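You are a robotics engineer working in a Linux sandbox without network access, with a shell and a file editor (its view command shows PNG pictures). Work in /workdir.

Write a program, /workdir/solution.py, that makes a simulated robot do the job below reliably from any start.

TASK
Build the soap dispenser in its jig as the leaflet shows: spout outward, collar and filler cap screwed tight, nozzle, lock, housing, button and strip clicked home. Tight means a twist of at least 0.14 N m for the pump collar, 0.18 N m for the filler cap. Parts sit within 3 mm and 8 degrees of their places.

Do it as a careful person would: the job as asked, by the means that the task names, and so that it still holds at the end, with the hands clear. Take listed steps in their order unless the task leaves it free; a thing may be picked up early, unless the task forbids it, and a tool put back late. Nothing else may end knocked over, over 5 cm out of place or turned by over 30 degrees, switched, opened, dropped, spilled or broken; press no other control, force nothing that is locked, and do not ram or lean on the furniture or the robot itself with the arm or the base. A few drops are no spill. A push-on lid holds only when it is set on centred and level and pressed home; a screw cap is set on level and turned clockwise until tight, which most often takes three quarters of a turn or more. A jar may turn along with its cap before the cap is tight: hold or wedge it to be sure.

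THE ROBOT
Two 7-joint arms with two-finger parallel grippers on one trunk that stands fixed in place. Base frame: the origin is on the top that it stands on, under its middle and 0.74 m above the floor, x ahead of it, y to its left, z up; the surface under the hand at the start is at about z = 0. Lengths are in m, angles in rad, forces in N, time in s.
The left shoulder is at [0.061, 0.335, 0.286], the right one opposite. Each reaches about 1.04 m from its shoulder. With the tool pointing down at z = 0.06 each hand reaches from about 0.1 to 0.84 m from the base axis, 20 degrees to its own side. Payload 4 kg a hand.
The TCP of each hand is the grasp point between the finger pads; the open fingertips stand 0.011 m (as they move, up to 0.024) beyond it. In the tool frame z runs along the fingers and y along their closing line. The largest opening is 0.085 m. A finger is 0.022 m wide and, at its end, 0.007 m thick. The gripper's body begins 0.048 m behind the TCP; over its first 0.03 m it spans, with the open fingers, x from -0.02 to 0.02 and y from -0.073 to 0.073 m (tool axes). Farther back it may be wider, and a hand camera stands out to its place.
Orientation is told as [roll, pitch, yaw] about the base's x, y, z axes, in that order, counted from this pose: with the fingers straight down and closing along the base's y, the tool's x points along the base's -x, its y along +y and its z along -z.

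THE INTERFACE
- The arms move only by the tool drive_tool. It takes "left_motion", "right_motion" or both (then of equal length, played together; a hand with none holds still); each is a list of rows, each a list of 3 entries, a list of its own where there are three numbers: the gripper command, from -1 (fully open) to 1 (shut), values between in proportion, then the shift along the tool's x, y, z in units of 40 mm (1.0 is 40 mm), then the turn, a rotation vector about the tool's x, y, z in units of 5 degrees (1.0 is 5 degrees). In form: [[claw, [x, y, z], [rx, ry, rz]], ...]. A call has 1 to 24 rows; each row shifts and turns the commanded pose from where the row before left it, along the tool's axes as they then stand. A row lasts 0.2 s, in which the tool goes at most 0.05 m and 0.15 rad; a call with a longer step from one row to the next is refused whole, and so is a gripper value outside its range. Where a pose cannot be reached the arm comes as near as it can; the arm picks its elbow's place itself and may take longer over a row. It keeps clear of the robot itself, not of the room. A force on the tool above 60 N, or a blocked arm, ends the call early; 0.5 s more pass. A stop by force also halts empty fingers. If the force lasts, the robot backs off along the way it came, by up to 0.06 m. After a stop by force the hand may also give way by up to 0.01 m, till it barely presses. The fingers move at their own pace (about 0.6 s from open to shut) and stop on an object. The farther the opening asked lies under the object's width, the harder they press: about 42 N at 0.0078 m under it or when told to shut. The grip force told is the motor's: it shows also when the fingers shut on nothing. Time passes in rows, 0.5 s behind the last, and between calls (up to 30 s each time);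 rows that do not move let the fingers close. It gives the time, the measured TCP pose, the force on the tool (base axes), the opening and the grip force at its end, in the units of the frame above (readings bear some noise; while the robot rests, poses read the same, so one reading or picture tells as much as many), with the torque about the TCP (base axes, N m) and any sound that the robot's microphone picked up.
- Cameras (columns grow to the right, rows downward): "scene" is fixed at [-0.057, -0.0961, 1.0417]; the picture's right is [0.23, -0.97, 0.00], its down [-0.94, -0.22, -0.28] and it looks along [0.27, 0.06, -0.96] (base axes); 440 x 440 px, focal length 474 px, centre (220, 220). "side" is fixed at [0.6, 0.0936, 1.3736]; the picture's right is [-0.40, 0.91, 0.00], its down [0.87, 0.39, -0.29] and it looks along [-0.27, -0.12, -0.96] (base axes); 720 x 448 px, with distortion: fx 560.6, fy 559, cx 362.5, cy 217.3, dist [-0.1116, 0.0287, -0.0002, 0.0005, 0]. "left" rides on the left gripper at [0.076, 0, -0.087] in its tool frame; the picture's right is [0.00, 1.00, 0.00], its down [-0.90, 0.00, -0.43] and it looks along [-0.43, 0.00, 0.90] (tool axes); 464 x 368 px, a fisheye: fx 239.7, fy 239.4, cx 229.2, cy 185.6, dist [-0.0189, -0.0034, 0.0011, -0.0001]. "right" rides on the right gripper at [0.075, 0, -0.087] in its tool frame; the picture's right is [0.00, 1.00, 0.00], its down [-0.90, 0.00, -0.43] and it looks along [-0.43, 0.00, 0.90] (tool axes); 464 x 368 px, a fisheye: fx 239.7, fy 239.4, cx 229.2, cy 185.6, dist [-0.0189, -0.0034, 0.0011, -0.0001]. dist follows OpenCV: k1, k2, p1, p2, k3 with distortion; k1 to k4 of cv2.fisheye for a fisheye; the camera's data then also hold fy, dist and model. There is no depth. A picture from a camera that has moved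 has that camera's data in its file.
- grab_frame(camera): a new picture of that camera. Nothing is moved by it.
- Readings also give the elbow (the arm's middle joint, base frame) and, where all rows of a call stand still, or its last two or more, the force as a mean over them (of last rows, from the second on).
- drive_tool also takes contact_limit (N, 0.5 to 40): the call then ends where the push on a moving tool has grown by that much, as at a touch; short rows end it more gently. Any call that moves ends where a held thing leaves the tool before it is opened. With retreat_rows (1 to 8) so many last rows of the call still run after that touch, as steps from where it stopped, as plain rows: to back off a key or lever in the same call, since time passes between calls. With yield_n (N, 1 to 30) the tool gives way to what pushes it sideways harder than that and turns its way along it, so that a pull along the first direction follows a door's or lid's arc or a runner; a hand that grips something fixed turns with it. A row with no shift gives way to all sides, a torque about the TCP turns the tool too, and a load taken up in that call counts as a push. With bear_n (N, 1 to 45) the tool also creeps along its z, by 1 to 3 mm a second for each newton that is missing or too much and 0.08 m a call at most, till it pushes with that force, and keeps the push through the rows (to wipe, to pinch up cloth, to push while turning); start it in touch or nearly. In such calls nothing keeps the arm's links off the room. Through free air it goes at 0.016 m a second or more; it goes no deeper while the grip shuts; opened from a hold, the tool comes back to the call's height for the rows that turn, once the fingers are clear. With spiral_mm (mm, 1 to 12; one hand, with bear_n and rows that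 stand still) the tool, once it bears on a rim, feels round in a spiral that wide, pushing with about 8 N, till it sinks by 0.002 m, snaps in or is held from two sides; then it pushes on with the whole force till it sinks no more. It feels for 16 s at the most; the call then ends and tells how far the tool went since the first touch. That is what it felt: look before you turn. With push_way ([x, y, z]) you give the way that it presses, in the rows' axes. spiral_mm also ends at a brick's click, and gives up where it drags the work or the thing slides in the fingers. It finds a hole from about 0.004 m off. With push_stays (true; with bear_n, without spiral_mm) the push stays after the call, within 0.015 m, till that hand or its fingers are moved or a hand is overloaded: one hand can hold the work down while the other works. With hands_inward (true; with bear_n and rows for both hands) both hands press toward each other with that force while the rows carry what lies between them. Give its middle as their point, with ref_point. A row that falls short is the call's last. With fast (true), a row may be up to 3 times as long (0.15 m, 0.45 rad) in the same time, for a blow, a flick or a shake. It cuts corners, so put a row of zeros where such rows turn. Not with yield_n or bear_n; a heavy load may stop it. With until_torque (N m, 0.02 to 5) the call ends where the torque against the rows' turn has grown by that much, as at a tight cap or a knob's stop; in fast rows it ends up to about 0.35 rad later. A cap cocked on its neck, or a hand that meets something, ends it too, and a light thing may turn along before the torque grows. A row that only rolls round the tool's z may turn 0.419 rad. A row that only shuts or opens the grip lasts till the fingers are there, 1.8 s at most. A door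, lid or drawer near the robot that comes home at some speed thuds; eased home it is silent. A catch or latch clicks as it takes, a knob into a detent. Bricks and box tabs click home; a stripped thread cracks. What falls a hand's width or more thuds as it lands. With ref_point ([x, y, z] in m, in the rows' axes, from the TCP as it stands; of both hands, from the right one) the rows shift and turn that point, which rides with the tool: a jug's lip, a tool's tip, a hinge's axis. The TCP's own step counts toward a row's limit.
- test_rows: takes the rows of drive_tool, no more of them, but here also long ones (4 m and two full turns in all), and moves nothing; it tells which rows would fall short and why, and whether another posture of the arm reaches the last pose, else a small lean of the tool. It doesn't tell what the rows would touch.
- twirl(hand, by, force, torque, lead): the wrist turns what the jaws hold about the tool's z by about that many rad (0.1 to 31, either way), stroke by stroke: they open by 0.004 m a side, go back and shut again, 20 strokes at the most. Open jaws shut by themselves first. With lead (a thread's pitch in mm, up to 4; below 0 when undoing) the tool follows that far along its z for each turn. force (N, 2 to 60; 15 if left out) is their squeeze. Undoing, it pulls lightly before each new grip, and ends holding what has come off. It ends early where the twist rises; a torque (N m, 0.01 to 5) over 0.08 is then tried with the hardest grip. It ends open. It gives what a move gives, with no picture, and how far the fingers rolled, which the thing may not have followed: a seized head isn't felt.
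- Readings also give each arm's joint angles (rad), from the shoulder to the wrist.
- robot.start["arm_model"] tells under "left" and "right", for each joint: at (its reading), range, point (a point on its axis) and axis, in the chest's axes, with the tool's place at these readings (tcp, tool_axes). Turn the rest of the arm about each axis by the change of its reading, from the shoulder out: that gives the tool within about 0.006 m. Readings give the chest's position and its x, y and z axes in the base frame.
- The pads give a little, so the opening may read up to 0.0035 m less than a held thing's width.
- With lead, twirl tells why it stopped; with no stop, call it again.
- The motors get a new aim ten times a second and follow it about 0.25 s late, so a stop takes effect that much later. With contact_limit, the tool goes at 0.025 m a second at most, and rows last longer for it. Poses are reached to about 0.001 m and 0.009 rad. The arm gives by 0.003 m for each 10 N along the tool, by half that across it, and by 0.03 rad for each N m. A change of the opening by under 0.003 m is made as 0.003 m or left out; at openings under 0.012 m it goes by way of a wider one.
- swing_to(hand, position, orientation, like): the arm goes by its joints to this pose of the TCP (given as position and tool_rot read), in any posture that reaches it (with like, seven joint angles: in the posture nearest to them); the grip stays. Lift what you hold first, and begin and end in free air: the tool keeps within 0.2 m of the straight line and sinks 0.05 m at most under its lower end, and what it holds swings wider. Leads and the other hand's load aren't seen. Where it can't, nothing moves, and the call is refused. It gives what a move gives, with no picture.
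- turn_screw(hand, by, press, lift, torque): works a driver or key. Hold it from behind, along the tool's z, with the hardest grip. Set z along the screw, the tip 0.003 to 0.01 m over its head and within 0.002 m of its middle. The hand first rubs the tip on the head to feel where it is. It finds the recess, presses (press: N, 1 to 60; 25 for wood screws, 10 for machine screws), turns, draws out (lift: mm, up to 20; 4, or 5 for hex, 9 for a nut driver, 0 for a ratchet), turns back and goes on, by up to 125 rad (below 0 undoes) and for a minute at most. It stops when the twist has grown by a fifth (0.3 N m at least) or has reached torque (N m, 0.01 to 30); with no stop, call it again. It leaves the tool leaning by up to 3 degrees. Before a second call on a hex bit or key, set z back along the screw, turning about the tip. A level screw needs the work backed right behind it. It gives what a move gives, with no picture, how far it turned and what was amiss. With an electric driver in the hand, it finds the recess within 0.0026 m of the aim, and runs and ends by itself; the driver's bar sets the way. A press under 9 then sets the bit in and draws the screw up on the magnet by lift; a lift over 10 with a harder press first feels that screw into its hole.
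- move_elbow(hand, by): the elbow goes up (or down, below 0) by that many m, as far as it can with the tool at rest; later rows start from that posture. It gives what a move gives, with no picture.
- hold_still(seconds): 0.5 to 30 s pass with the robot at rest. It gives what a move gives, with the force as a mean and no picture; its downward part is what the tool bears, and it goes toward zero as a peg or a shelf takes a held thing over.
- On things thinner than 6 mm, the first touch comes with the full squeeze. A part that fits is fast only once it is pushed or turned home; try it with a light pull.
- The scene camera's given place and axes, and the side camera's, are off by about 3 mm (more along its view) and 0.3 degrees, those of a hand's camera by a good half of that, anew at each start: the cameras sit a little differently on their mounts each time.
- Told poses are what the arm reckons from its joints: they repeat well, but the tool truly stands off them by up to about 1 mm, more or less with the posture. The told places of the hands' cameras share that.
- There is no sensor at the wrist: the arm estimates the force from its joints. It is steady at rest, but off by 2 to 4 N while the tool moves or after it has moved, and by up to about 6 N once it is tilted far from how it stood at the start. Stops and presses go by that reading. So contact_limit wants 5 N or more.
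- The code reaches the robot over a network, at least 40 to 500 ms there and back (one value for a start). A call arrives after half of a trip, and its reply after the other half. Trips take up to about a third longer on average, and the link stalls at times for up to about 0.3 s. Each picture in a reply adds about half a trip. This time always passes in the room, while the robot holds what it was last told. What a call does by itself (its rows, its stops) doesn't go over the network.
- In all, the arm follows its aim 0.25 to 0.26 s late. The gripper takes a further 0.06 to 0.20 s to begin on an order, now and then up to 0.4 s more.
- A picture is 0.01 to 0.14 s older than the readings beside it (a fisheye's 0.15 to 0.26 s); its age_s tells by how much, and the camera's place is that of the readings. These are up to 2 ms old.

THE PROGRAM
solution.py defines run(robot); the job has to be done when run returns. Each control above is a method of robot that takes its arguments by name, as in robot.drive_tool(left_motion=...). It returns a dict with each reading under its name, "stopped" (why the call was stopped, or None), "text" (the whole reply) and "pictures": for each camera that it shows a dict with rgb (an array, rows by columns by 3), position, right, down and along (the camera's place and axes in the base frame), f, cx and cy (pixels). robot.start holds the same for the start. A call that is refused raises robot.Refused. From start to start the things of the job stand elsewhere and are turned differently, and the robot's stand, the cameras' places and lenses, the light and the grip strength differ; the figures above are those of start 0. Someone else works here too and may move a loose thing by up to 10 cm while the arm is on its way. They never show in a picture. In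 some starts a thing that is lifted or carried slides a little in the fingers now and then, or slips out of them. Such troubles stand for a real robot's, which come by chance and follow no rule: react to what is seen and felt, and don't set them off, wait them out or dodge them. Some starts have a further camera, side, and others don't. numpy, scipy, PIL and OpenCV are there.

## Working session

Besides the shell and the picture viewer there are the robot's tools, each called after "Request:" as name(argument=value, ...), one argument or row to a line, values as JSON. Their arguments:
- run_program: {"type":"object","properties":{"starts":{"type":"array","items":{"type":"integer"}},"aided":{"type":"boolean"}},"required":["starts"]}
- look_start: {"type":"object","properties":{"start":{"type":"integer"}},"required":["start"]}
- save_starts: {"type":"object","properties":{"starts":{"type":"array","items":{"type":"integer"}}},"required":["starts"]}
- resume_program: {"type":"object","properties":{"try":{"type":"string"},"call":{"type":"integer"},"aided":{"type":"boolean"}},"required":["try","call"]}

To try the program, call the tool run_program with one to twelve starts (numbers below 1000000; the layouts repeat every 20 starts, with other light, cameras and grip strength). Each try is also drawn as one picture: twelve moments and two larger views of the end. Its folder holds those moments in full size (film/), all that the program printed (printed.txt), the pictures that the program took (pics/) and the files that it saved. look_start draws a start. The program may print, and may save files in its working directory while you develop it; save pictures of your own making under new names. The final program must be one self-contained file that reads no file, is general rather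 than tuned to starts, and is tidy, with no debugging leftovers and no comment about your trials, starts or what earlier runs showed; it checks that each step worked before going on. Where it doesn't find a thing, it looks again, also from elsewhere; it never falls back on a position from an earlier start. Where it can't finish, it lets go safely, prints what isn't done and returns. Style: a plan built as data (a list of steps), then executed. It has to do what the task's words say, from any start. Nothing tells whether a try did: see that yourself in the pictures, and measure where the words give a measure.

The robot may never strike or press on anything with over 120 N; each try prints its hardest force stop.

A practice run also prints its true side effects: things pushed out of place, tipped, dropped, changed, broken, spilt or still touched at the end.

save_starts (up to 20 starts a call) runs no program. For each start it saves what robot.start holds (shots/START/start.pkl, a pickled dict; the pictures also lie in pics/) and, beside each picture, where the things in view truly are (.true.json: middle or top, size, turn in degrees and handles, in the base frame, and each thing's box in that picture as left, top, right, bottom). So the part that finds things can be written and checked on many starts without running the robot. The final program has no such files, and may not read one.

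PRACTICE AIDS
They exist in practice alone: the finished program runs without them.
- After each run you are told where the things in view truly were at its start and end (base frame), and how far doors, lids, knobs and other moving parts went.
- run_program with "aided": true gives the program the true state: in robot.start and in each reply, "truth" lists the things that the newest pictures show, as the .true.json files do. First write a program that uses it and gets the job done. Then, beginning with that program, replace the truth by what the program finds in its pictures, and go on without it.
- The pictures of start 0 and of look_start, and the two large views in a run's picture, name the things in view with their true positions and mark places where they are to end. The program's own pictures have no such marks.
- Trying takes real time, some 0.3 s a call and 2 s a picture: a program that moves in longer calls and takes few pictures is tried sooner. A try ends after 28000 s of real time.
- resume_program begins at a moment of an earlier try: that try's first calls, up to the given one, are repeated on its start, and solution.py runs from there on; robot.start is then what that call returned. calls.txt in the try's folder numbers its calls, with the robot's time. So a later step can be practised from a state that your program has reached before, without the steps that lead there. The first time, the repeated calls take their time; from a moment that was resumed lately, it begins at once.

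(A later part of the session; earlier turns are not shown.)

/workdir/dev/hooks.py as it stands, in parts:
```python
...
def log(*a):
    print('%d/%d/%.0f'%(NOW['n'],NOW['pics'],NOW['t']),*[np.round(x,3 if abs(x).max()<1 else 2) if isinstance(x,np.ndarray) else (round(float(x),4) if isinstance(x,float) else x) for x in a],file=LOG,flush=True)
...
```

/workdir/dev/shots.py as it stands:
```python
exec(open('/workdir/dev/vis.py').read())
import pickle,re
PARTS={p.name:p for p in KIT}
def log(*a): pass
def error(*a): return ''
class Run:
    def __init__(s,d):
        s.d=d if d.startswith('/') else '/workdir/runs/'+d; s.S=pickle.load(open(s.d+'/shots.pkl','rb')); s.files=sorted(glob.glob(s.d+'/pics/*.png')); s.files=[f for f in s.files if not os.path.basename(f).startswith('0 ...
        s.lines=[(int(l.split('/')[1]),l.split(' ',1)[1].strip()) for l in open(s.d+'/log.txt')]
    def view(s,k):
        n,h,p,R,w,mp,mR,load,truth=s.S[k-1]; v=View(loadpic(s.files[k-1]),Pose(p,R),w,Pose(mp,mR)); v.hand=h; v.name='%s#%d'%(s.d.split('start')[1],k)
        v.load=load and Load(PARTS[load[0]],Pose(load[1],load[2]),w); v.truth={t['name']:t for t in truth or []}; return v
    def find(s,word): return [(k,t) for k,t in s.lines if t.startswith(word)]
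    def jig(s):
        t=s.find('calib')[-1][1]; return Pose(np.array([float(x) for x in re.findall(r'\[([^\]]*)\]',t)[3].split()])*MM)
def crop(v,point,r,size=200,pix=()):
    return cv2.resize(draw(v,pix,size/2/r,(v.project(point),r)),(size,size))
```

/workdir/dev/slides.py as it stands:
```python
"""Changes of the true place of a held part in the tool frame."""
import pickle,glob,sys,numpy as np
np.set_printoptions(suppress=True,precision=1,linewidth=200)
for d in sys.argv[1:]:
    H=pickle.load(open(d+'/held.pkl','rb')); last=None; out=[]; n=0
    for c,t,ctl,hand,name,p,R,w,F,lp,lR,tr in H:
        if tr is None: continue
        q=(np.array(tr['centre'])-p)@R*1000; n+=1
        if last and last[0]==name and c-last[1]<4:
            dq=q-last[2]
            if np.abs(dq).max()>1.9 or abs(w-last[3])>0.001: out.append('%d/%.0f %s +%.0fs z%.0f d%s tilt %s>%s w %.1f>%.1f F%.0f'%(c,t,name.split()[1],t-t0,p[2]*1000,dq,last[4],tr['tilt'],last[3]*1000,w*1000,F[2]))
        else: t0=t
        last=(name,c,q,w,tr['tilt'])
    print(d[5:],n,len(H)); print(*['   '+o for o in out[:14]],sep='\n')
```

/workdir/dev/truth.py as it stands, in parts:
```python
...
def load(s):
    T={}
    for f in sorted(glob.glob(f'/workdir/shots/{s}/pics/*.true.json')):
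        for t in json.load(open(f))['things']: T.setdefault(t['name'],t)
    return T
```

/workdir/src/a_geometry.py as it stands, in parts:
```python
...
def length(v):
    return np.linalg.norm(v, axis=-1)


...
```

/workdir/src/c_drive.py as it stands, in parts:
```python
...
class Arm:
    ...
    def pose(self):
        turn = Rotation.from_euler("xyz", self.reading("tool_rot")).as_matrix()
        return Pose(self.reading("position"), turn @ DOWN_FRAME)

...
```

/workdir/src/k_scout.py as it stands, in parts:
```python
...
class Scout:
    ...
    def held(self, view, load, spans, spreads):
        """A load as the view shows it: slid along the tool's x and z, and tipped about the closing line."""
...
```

```bash
cd /workdir && sed -n '/pick tank seal/,/TROUBLE/p' runs/020_start6/log.txt | cut -c1-330 | head; echo; grep -v -E "calib|plate|host" runs/020_start8/log.txt | sed -n '/inspect tank seal/,$p' | cut -c1-200 | head -32
```

```text
63/17/180 pick tank seal right moving [ 0.178 -0.229  0.028] 15.0 20.0 0.0389
64/17/187 travel right swing 5 z 0.13 0.13 [ 0.178 -0.229  0.09 ] 15.0
69/17/198    width 0.0208 0.0229 [-0.425 -0.509  0.304]
71/17/199 travel right rows 11 z 0.1 0.1 [ 0.377 -0.1    0.04 ] -0.0
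82/17/217    > drive_tool stopped in row 3 (right hand): the held thing left the tool; the commanded pose is now the measured one
82/17/217 TROUBLE tank seal it slipped out of the fingers

66/17/164 inspect tank seal [1.18] ERR [-0.5  1.1  0. ] tilt 0/0 yaw 0
66/17/164 pick tank seal right  [ 0.437 -0.143  0.03 ] -90.0 0.0 0.0389
68/17/166 travel right rows 3 z 0.11 0.088 [ 0.437 -0.143  0.088] -90.0
71/17/172    width 0.0223 0.0229 [-0.172  0.041  0.355]
71/17/172    before ERR [-0.7  1.1  0. ] tilt 0/0 yaw -0
73/18/173    held [0.225 0.036 0.299 0.   ] sup 0.0438 106 spread [0.36  0.213 0.522 0.001]
75/18/175 travel right rows 7 z 0.1 0.1 [ 0.316 -0.079  0.1  ] -89.8612
80/19/179 travel right rows 4 z 0.1 0.1 [ 0.316 -0.01   0.058] -89.9174
84/20/183    hover [  6.    -0.23   0.25 -25.23] sup 0.2216 103 spread [ 0.47  0.14  0.63 14.62] ERR [-73.4 202.8  27.4] tilt 0/0 yaw -0
84/20/183    again [ 0.198 -0.218  0.   ] pose [0.002 0.258 0.401]
88/20/189       10:9.7[0.0,0.5](4,-1,2) 7:7.4[-0.2,0.3](1,-0,3) 4:3.4[-0.2,0.2](2,-1,3) 
93/21/194    in place [-1.23 -1.48 -0.  ] 0.0 sup 0.1454 76 ERR [-73.2 202.3  14. ] tilt 0/0 yaw 0
93/21/194 travel right swing 14 z 0.15 0.15 [ 0.523 -0.23   0.11 ] -0.0
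98/22/209 inspect lock barrel [1.35 1.26 0.7 ] ERR [-1.4  0.1  0.1] tilt 86/86 yaw 0
98/22/209 pick lock barrel right moving [ 0.432 -0.231  0.028] -1.5724 20.0 0.0357
99/22/216 travel right swing 5 z 0.15 0.15 [ 0.432 -0.231  0.09 ] -1.5724
104/22/225    width 0.0197 0.0197 [ 0.26   0.417 -0.123]
106/22/226 travel right rows 24 z 0.115 0.1 [ 0.455 -0.27   0.049] 150.0
116/22/245       10:11.0[0.3,0.5](1,4,1) 8:8.2[0.2,0.4](0,3,2) 6:6.1[0.1,0.4](-0,4,1) 4:5.1[0.2,0.3](0,4,1) 2:2.6[0.3,0.5](-0,4,0) 0:1.3[0.3,0.6](-0,4,2) -2:1.1[0.2,0.6](-1,4,7) 
119/22/249 travel right swing 39 z 0.25 0.25 [ 0.409 -0.314  0.11 ] -150.0
120/22/252    > drive_tool right hand out of reach, approached as far as the arm can: row 6 (row 6: the arm would meet the robot's body; short by 0.007 m and 0.0 rad)
120/22/252 TROUBLE lock barrel the right hand did not get through: it fell short
122/22/254 travel right swing 44 z 0.4 0.4 [ 0.409 -0.314  0.11 ] -150.0
123/22/256    > drive_tool right hand out of reach, approached as far as the arm can: row 1 (row 1: the arm would meet the robot's body; short by 0.023 m and 0.0 rad)
123/22/256 TROUBLE lock barrel the right hand did not get through: it fell short
125/22/258 travel right swing 44 z 0.4 0.4 [ 0.409 -0.314  0.11 ] -150.0
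126/22/260    > drive_tool right hand out of reach, approached as far as the arm can: row 1 (row 1: the arm would meet the robot's body; short by 0.023 m and 0.0 rad)
126/22/260 TROUBLE lock barrel the right hand did not get through: it fell short
128/22/262 travel right swing 36 z 0.4 0.43 [ 0.48 -0.41  0.43] -90.0
129/22/263    > drive_tool right hand out of reach, approached as far as the arm can: row 1 (row 1: the arm would meet the robot's body; short by 0.023 m and 0.0 rad)
129/22/263 TROUBLE right arm the right hand did not get through: it fell short
131/22/265 travel right swing 36 z 0.4 0.43 [ 0.48 -0.41  0.43] -90.0
```

```bash
cd /workdir && grep -v -E "calib|plate|host|again|before|held \[|hover" runs/020_start9/log.txt | sed -n '/inspect lock/,$p' | cut -c1-190 | awk 'NR<=34'; grep -l gripper_force runs/01*/printed.txt | head -3; grep -h -i "grip" runs/01[245]*/printed.txt | head -5 | cut -c1-200
```

```text
101/22/211 inspect lock barrel [1.16 1.05 0.9 ] ERR [ 2.3 -0.2  0.1] tilt 86/86 yaw -0
101/22/211 travel right swing 24 z 0.115 0.43 [ 0.48 -0.41  0.43] -90.0
103/22/236 travel left swing 18 z 0.43 0.13 [ 0.173 -0.004  0.11 ] 95.5074
107/23/243 inspect lock barrel [1.15 1.15 0.84] ERR [ 0.7 -0.7  0.1] tilt 86/86 yaw 0
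107/23/243 pick lock barrel left moving [ 0.179 -0.093  0.028] 95.1298 20.0 0.0357
109/23/249 travel left rows 4 z 0.11 0.0905 [ 0.179 -0.093  0.09 ] 95.1298
112/23/255    width 0.0196 0.0197 [0.061 0.198 0.377]
114/23/256 travel left rows 14 z 0.1 0.33 [0.27 0.12 0.33] 90.0
117/23/262 travel left rows 44 z 0.33 0.1 [0.179 0.006 0.049] 60.0
126/23/280       10:9.7[0.1,-0.3](1,-1,-0) 8:8.6[0.1,-0.1](2,-0,-1) 6:6.4[0.2,-0.2](1,1,-2) 4:3.9[-0.1,-0.3](-0,0,-1) 2:1.8[-0.2,-0.2](2,1,-1) 0:0.9[-0.1,-0.5](1,1,3) 
129/23/285 travel left swing 47 z 0.25 0.25 [0.205 0.051 0.11 ] 60.0
130/23/287    > drive_tool left hand out of reach, approached as far as the arm can: row 5 (row 5: joint 6, 7 at its end (1 is at the shoulder); short by 0.013 m and 0.0 rad)
130/23/287 TROUBLE lock barrel the left hand did not get through: it fell short
132/23/289 travel left swing 51 z 0.2135 0.13 [0.205 0.051 0.11 ] 60.0
136/24/304 inspect lock barrel [0.875 0.58  0.522] ERR [-0.2  0.6 -0. ] tilt 0/0 yaw -0
136/24/304 pick lock barrel left  [ 0.169 -0.009  0.047] 90.0 0.0 0.0357
138/24/306 travel left rows 5 z 0.11 0.0882 [ 0.169 -0.009  0.088] 90.0
141/24/312    width 0.0196 0.0197 [ 0.236  0.142 -0.778]
145/25/314 travel left rows 7 z 0.115 0.115 [ 0.316 -0.013  0.115] 89.6616
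150/26/318 travel left rows 4 z 0.115 0.115 [ 0.316 -0.083  0.078] 89.6162
160/27/330       15:13.9[0.0,0.2](0,1,0) 12:10.7[0.1,-0.1](1,-0,-1) 9:8.2[0.5,-0.2](2,1,1) 6:6.7[0.7,-0.2](1,2,5) 4:5.3[0.6,-0.2](1,1,5) 
168/27/341       1:4.1[0.4,-0.6](0,2,9) -2:3.8[0.6,-1.1](-1,1,12) -5:3.4[0.6,-1.4](-1,3,18) -8:2.2[0.7,-1.7](-1,4,21) -11:-0.6[0.7,-2.5](-2,5,21) -14:-4.3[1.0,-3.1](-2,3,23) -17:-7.5[0.9,-3.
173/28/346    in place [ 0.85  2.73 -0.  ] 0.0 sup 0.5754 74 ERR [-0.5 -0.6 -4. ] tilt 4/0 yaw -0
173/28/346 travel left swing 18 z 0.13 0.19 [0.202 0.244 0.19 ] -150.0
177/29/355 inspect soap nozzle [1.32 1.   0.97 0.66 0.62 0.61] ERR [0.5 1.1 0.2] tilt 90/90 yaw 1
177/29/355 pick soap nozzle left moving [0.274 0.284 0.027] -151.7662 35.0 0.0424
178/29/357 travel left swing 7 z 0.19 0.13 [0.274 0.284 0.09 ] -151.7662
182/29/366    width 0.0264 0.0264 [ 0.113 -0.26  -0.364]
184/29/367 travel left rows 22 z 0.1 0.1 [0.49  0.312 0.037] 90.0
186/29/374    > drive_tool the left upper arm leant on something, up to 38 N | hardest press of base, trunk or arm so far: 31 N | stops so far: 1 | stopped in row 18 (left hand): the arm was
186/29/374 TROUBLE soap nozzle the left hand did not get through: stopped in row 18 (left hand): the arm was blocked (upper arm on something outside); the commanded pose is now the measured 
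187/29/375    > drive_tool hardest press of base, trunk or arm so far: 31 N | stops so far: 1
188/29/375 travel left rows 7 z 0.13 0.085 [0.55  0.311 0.037] 90.0
189/29/378    > drive_tool the left upper arm leant on something, up to 80 N | hardest press of base, trunk or arm so far: 78 N | stops so far: 2 | stopped in row 4 (left hand): the arm was 
```

```bash
cd /workdir && cat > dev/moves.py <<'E'
"""Drops, and loose things that moved while not held."""
import pickle,glob,sys,numpy as np
np.set_printoptions(suppress=True,precision=3,linewidth=200)
for d in sys.argv[1:]:
    S=pickle.load(open(d+'/shots.pkl','rb')); L=open(d+'/log.txt').read().split('\n'); out=[]
    picks=[(int(l.split('/')[0]),' '.join(l.split()[2:4])) for l in L if ' pick ' in l]
    drops=[int(l.split('/')[0]) for l in L if 'left the tool' in l]
    last={}
    for s in S:
        for t in s[-1] or []:
            n=t['name']; c=np.array(t['centre'])
            if n in last and np.linalg.norm(c-last[n][1])>0.004 and 'hose' not in n and n!='leaflet' and 'gauge' not in n:
                before=[p for p in picks if p[0]<=s[0]]
                if not before or before[-1][1]!=n or last[n][0]<before[-1][0] and np.linalg.norm(c[:2]-s[2][:2])>0.02 and s[7]:
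                    if not any(p[1]==n and last[n][0]-12<=p[0]<=s[0] for p in picks): out.append('%d %s moved %s'%(s[0],n,c-last[n][1]))
            last[n]=(s[0],c,t['tilt'])
    try: H=pickle.load(open(d+'/held.pkl','rb'))
    except OSError: H=[]
    for k in drops:
        h=[h for h in H if h[0]<=k][-1:]
        if h:
            h=h[0]; nxt=[(t['centre'],t['tilt']) for s in S if s[0]>k for t in s[-1] or [] if t['name']==h[4]]
            out.append('DROP %d %s hand %s then %s -> %s'%(k,h[4],h[5],h[-1] and (h[-1]['centre'],h[-1]['tilt']),nxt[:1]+nxt[2:3]))
    if out: print(d[5:],*out[:8],sep='\n   ')
E
python3 dev/moves.py runs/020_*; grep -E "^168/" runs/020_start9/log.txt | cut -c150-420
```

```text
020_start11
   DROP 405 pump collar hand [0.265 0.16  0.052] then ([0.262, 0.16, 0.007], 0) -> [([0.262, 0.16, 0.007], 0), ([0.262, 0.16, 0.007], 0)]
020_start12
   11 mesh strainer moved [ 0.    -0.053  0.   ]
   14 mesh strainer moved [0.    0.053 0.   ]
   424 mesh strainer moved [ 0.    -0.053  0.   ]
   427 mesh strainer moved [0.    0.053 0.   ]
   DROP 414 pump housing hand [0.432 0.443 0.074] then ([0.431, 0.444, 0.024], 0) -> [([0.431, 0.444, 0.024], 0), ([0.431, 0.444, 0.024], 0)]
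020_start13
   11 mesh strainer moved [ 0.    -0.053  0.   ]
   14 mesh strainer moved [0.    0.053 0.   ]
   173 mesh strainer moved [ 0.    -0.053  0.   ]
   200 mesh strainer moved [0.    0.053 0.   ]
   588 mesh strainer moved [ 0.    -0.053  0.   ]
   591 mesh strainer moved [0.    0.053 0.   ]
   DROP 164 lock barrel hand [ 0.415 -0.033  0.115] then ([0.405, -0.092, 0.014], 75) -> [([0.34, -0.13, 0.009], 86), ([0.34, -0.13, 0.009], 86)]
   DROP 578 pump housing hand [0.428 0.3   0.089] then ([0.445, 0.271, 0.029], 90) -> [([0.445, 0.271, 0.029], 90), ([0.445, 0.271, 0.029], 90)]
020_start4
   11 mesh strainer moved [ 0.    -0.053  0.   ]
   14 mesh strainer moved [0.    0.053 0.   ]
020_start5
   DROP 135 lock barrel hand [ 0.267 -0.013  0.114] then ([0.275, -0.01, 0.025], 90) -> [([0.275, 0.014, 0.023], 86), ([0.275, 0.014, 0.023], 86)]
020_start6
   DROP 82 tank seal hand [ 0.376 -0.099  0.027] then ([0.372, -0.1, 0.005], 0) -> [([0.397, -0.25, 0.308], 20), ([0.136, -0.01, 0.308], 20)]
020_start9
   794 pump collar moved [-0.022  0.003  0.001]
   813 pump collar moved [ 0.029 -0.042 -0.086]
   817 front strip moved [-0.009  0.011  0.   ]
   824 front strip moved [-0.004 -0.007 -0.086]
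   DROP 433 soap nozzle hand [0.271 0.117 0.33 ] then ([0.071, 0.269, 0.028], 165) -> [([0.062, 0.243, 0.006], 90), ([0.189, 0.01, 0.006], 90)]
:-4.3[1.0,-3.1](-2,3,23) -17:-7.5[0.9,-3.3](-2,2,21) -20:-10.1[1.1,-3.6](-1,4,22) 
```

```bash
cd /workdir && for s in 1 2 3 4 9 10 11 12 13; do awk -v s=$s '/ pick /{p=$3" "$5} /^[0-9]+\/[0-9]+\/[0-9]+ +-?[0-9]+:/{ if ((p ~ /^lock/) && ($0 ~ /CLICK/ || $0 ~ /-20:/)) {$1=""; print s,p,substr($0,1,230)}}' runs/020_start$s/log.txt; done; for s in 1 3 9 10 12; do awk -v s=$s '/ pick /{p=$4" "$5} /^[0-9]+\/[0-9]+\/[0-9]+ +-?[0-9]+:/{ if ((p ~ /^(housing|strip)/) && $0 ~ /CLICK/) {$1=""; print s,p,substr($0,1,230)}}' runs/020_start$s/log.txt; done; grep -E "^1(4[1-9]|5[0-9])/" runs/020_start9/log.txt | cut -c1-170
```

```text
1 lock right  1:4.1[0.8,-0.0](-2,-2,12) -2:-0.0[0.8,0.1](-1,-0,8) CLICK
2 lock right  1:4.4[0.6,0.8](0,-0,10) -2:-0.0[0.5,0.7](1,-1,9) CLICK
3 lock right  1:4.0[-0.1,-0.2](-5,-1,10) -2:0.1[-0.0,-0.1](-4,-0,8) CLICK
4 lock right  1:4.8[0.7,0.7](-2,-2,11) -2:1.2[0.3,0.4](-3,-2,8) CLICK
9 lock left  1:4.1[0.4,-0.6](0,2,9) -2:3.8[0.6,-1.1](-1,1,12) -5:3.4[0.6,-1.4](-1,3,18) -8:2.2[0.7,-1.7](-1,4,21) -11:-0.6[0.7,-2.5](-2,5,21) -14:-4.3[1.0,-3.1](-2,3,23) -17:-7.5[0.9,-3.3](-2,2,21) -20:-10.1[1.1,-3.6](-1,4,22)
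10 lock left  1:5.0[0.1,0.2](-3,2,9) -2:4.1[0.0,-0.9](-3,2,12) -5:3.7[0.2,-1.3](-3,3,17) -8:3.3[0.8,-1.6](-4,4,21) -11:-0.9[1.4,-1.4](-2,4,19) CLICK
11 lock right  1:4.2[0.4,-0.0](-1,-2,11) -2:0.4[0.2,0.2](0,-1,9) CLICK
12 lock right  1:4.2[0.3,0.5](0,-1,8) -2:3.3[0.5,0.6](-0,-2,13) -5:-0.7[0.5,0.6](0,-1,12) CLICK
13 lock right  1:4.8[0.0,0.3](-2,-1,12) -2:1.1[0.0,0.3](-2,-0,9) CLICK
1 housing left  -4:1.6[0.5,-0.1](-2,1,15) -7:1.4[0.6,-0.5](-2,2,20) -10:0.3[0.1,-0.3](-2,3,26) CLICK
1 strip right  -5:0.8[0.9,0.5](-0,-2,14) -8:0.6[1.3,1.0](-2,-3,20) -11:-0.4[1.4,0.6](-3,-4,23) CLICK
3 housing left  -4:1.5[0.7,-0.2](-3,3,16) -7:1.4[0.7,-0.3](-4,4,22) -10:0.5[0.3,0.3](-5,5,26) CLICK
3 strip right  -5:0.9[0.4,0.9](-4,-1,17) -8:0.0[0.4,0.8](-6,-2,21) CLICK
10 housing left  -4:2.1[0.2,0.1](-1,-1,15) -7:1.1[0.3,0.0](-2,0,19) CLICK
10 strip right  -5:0.1[0.6,-0.2](-3,-3,14) -8:-0.0[0.7,0.1](-3,-4,19) -11:-1.0[0.8,-0.6](-4,-5,24) CLICK
12 housing left  -4:1.6[1.0,-0.3](-3,2,18) -7:0.7[0.6,0.3](-6,2,24) CLICK
12 strip left  -5:1.3[0.9,-0.4](-4,2,15) -8:0.1[0.8,-0.1](-5,4,21) CLICK
141/24/312    width 0.0196 0.0197 [ 0.236  0.142 -0.778]
141/24/312    before ERR [-0.1  0.5 -0. ] tilt 0/0 yaw -0
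143/25/313    held [ 0.087  0.405  0.464 -0.   ] sup 0.3632 116 spread [0.271 0.084 0.429 0.001]
145/25/314 travel left rows 7 z 0.115 0.115 [ 0.316 -0.013  0.115] 89.6616
149/26/318    plate [ 0.067 -0.048  0.285] -0.3838 sup 0.6688 693 spread [0.066 0.041 0.106 0.829]
150/26/318 travel left rows 4 z 0.115 0.115 [ 0.316 -0.083  0.078] 89.6162
154/27/322    hover [-0.27 -0.01  0.11  8.17] sup 0.5773 115 spread [0.43 0.07 0.51 6.87] ERR [-0.9  0.8 -0.7] tilt 0/0 yaw 0
154/27/322    plate [ 0.199 -0.529  0.773] -0.3563 sup 0.4691 214 spread [0.15 0.18 0.22 1.49]
154/27/322    again [ 0.254 -0.529  0.   ] pose [-0.043 -0.025 -0.265]
```

```bash
cd /workdir
grep -n -i -B3 -A3 "left the tool" runs/012_start18/printed.txt | cut -c1-260 | head -20; grep -c CLICK runs/020_start{1,2,3,4,10,11,12}/log.txt | tr '\n' ' '; python3 dev/stats.py runs/020_start{4,10,11,12} | grep -E "\|.*\|.*\||\)  ?\|[^C]*\) in" | cut -c1-200
```

```text
14-    ~~~~~~~^^^^^^^^
15-  File "solution.py", line 309, in swing
16-    raise Trouble(f"the {self.hand} arm was stopped on its way: {reply['stopped']}")
17:<run_path>.Trouble: the left arm was stopped on its way: stopped (left hand): the held thing left the tool; the commanded pose is now the measured one
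runs/020_start1/log.txt:6 runs/020_start2/log.txt:7 runs/020_start3/log.txt:7 runs/020_start4/log.txt:7 runs/020_start10/log.txt:8 runs/020_start11/log.txt:5 runs/020_start12/log.txt:9 strip m1.66 e1.6,0.3 r held -0.5,0.1,0.3 0.71 hov -2.8,0.7,-0.7,-107 0.55 E0.9,0.6,-0.0 t0 ag 0.1,-0.3 |4.2(-3,-2,12) |4.3(-3,-5,14) |0.6(0,-1,8) |-0.5(-5,-6,21)C in 0.3,-0.3 0.71/124 
strip m1.62 e2.1,0.5 r held -1.0,-0.3,0.6 0.82 hov -3.6,0.9,0.2,-89 0.58 E0.3,0.7,-0.6 t0 ag -0.2,-0.2 |3.9(-0,-1,13) |3.9(0,-0,14) |4.1(-1,0,16) |5.2(-1,-2,16) |0.5(-0,0,10) |-0.6(-3,-2,26)C in 0.2,2
nozzle m1.31 e-1.0,0.1 lM <drive_tool the left upper arm leant on something, up to 27 N> <drive_tool the left upper arm leant on something, up to 40 N | harde> <drive_tool the left upper arm leant on 
```

```bash
cd /workdir && cat dev/vis.py && cat > /tmp/a.py <<'E'
exec(open('/workdir/dev/shots.py').read())
ims=[]
r=Run('020_start5'); 
for k in (24,):
    ims.append(r.view(k).image)
r=Run('020_start13')
for k in (73,74,75): ims.append(r.view(k).image)
r=Run('020_start5')
ks=[k for k in range(25,len(r.S)+1) if 'lock barrel' in r.view(k).truth]
v=min((r.view(k) for k in ks),key=lambda v:length(v.pose.p-np.array([0.275,0.014,0.02])))
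ims[0]=v.image; print(v.name,len(r.S))
im=np.vstack([np.hstack(ims[:2]),np.hstack(ims[2:])]).astype(np.uint8)
cv2.imwrite('/workdir/pics/t.png',im[...,::-1])
E
python3 /tmp/a.py
```

```text
import glob,json,os,sys
sys.path.insert(0,'/workdir/dev')
for _f in sorted(glob.glob('/workdir/src/*.py')): exec(compile(open(_f).read(),_f,'exec'))
from cam import loadpic,save,grid
np.set_printoptions(suppress=True,precision=2,linewidth=170)
def nominal(hand):
    d=loadpic(f'/workdir/shots/18/pics/000_{hand}.png'); import pickle; st=pickle.load(open('/workdir/shots/18/start.pkl','rb'))
    tool=Pose(st[hand+'_position'],Rotation.from_euler('xyz',st[hand+'_tool_rot']).as_matrix()@DOWN_FRAME)
    return tool.inv()@Pose(d['position'],np.stack([d[k] for k in('right','down','along')],1))
NOM={h:nominal(h) for h in SIDES}
def pic(run,n): return glob.glob('/workdir/runs/%03d*/pics/%03d_[lr]*.png'%(run,n))[0]
def view(f,opening=0.085,mount=None):
    d=loadpic(f); h='left' if 'left' in f[-10:] else 'right'
    told=Pose(d['position'],np.stack([d[k] for k in('right','down','along')],1))
    v=View(d,told@NOM[h].inv(),opening,(mount or {}).get(h,Pose())); v.hand=h; v.name=f.split('/')[-3][:3]+'/'+f.split('/')[-1][:-4]; return v
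def draw(v,pix,k=3,crop=None,col=None):
    im=cv2.resize((255*(v.image/255)**0.8).astype(np.uint8),None,fx=k,fy=k,interpolation=cv2.INTER_CUBIC)
    m=cv2.resize(v.open.astype(np.uint8),None,fx=k,fy=k,interpolation=cv2.INTER_NEAREST); im[cv2.morphologyEx(m,cv2.MORPH_GRADIENT,np.ones((2,2),np.uint8))>0]=(0,200,255)
    for j,u in enumerate(pix): cv2.circle(im,(int(round((u[0]+.5)*k-.5)),int(round((u[1]+.5)*k-.5))),1,(255,0,0) if col is None else col[j],-1)
    if crop is not None:
        c,r=crop; im=cv2.getRectSubPix(im,(int(2*r*k),int(2*r*k)),(float(int(c[0]*k)),float(int(c[1]*k))))
    cv2.putText(im,getattr(v,'name',''),(4,12),0,0.45,(255,255,0)); return im
def twist(x): return Pose(x[:3],rot_about(x[3:6]))
def level(P,x): return Pose(P.p+[x[0],x[1],0],rot_z(x[2])@P.R)
5#27 32
```

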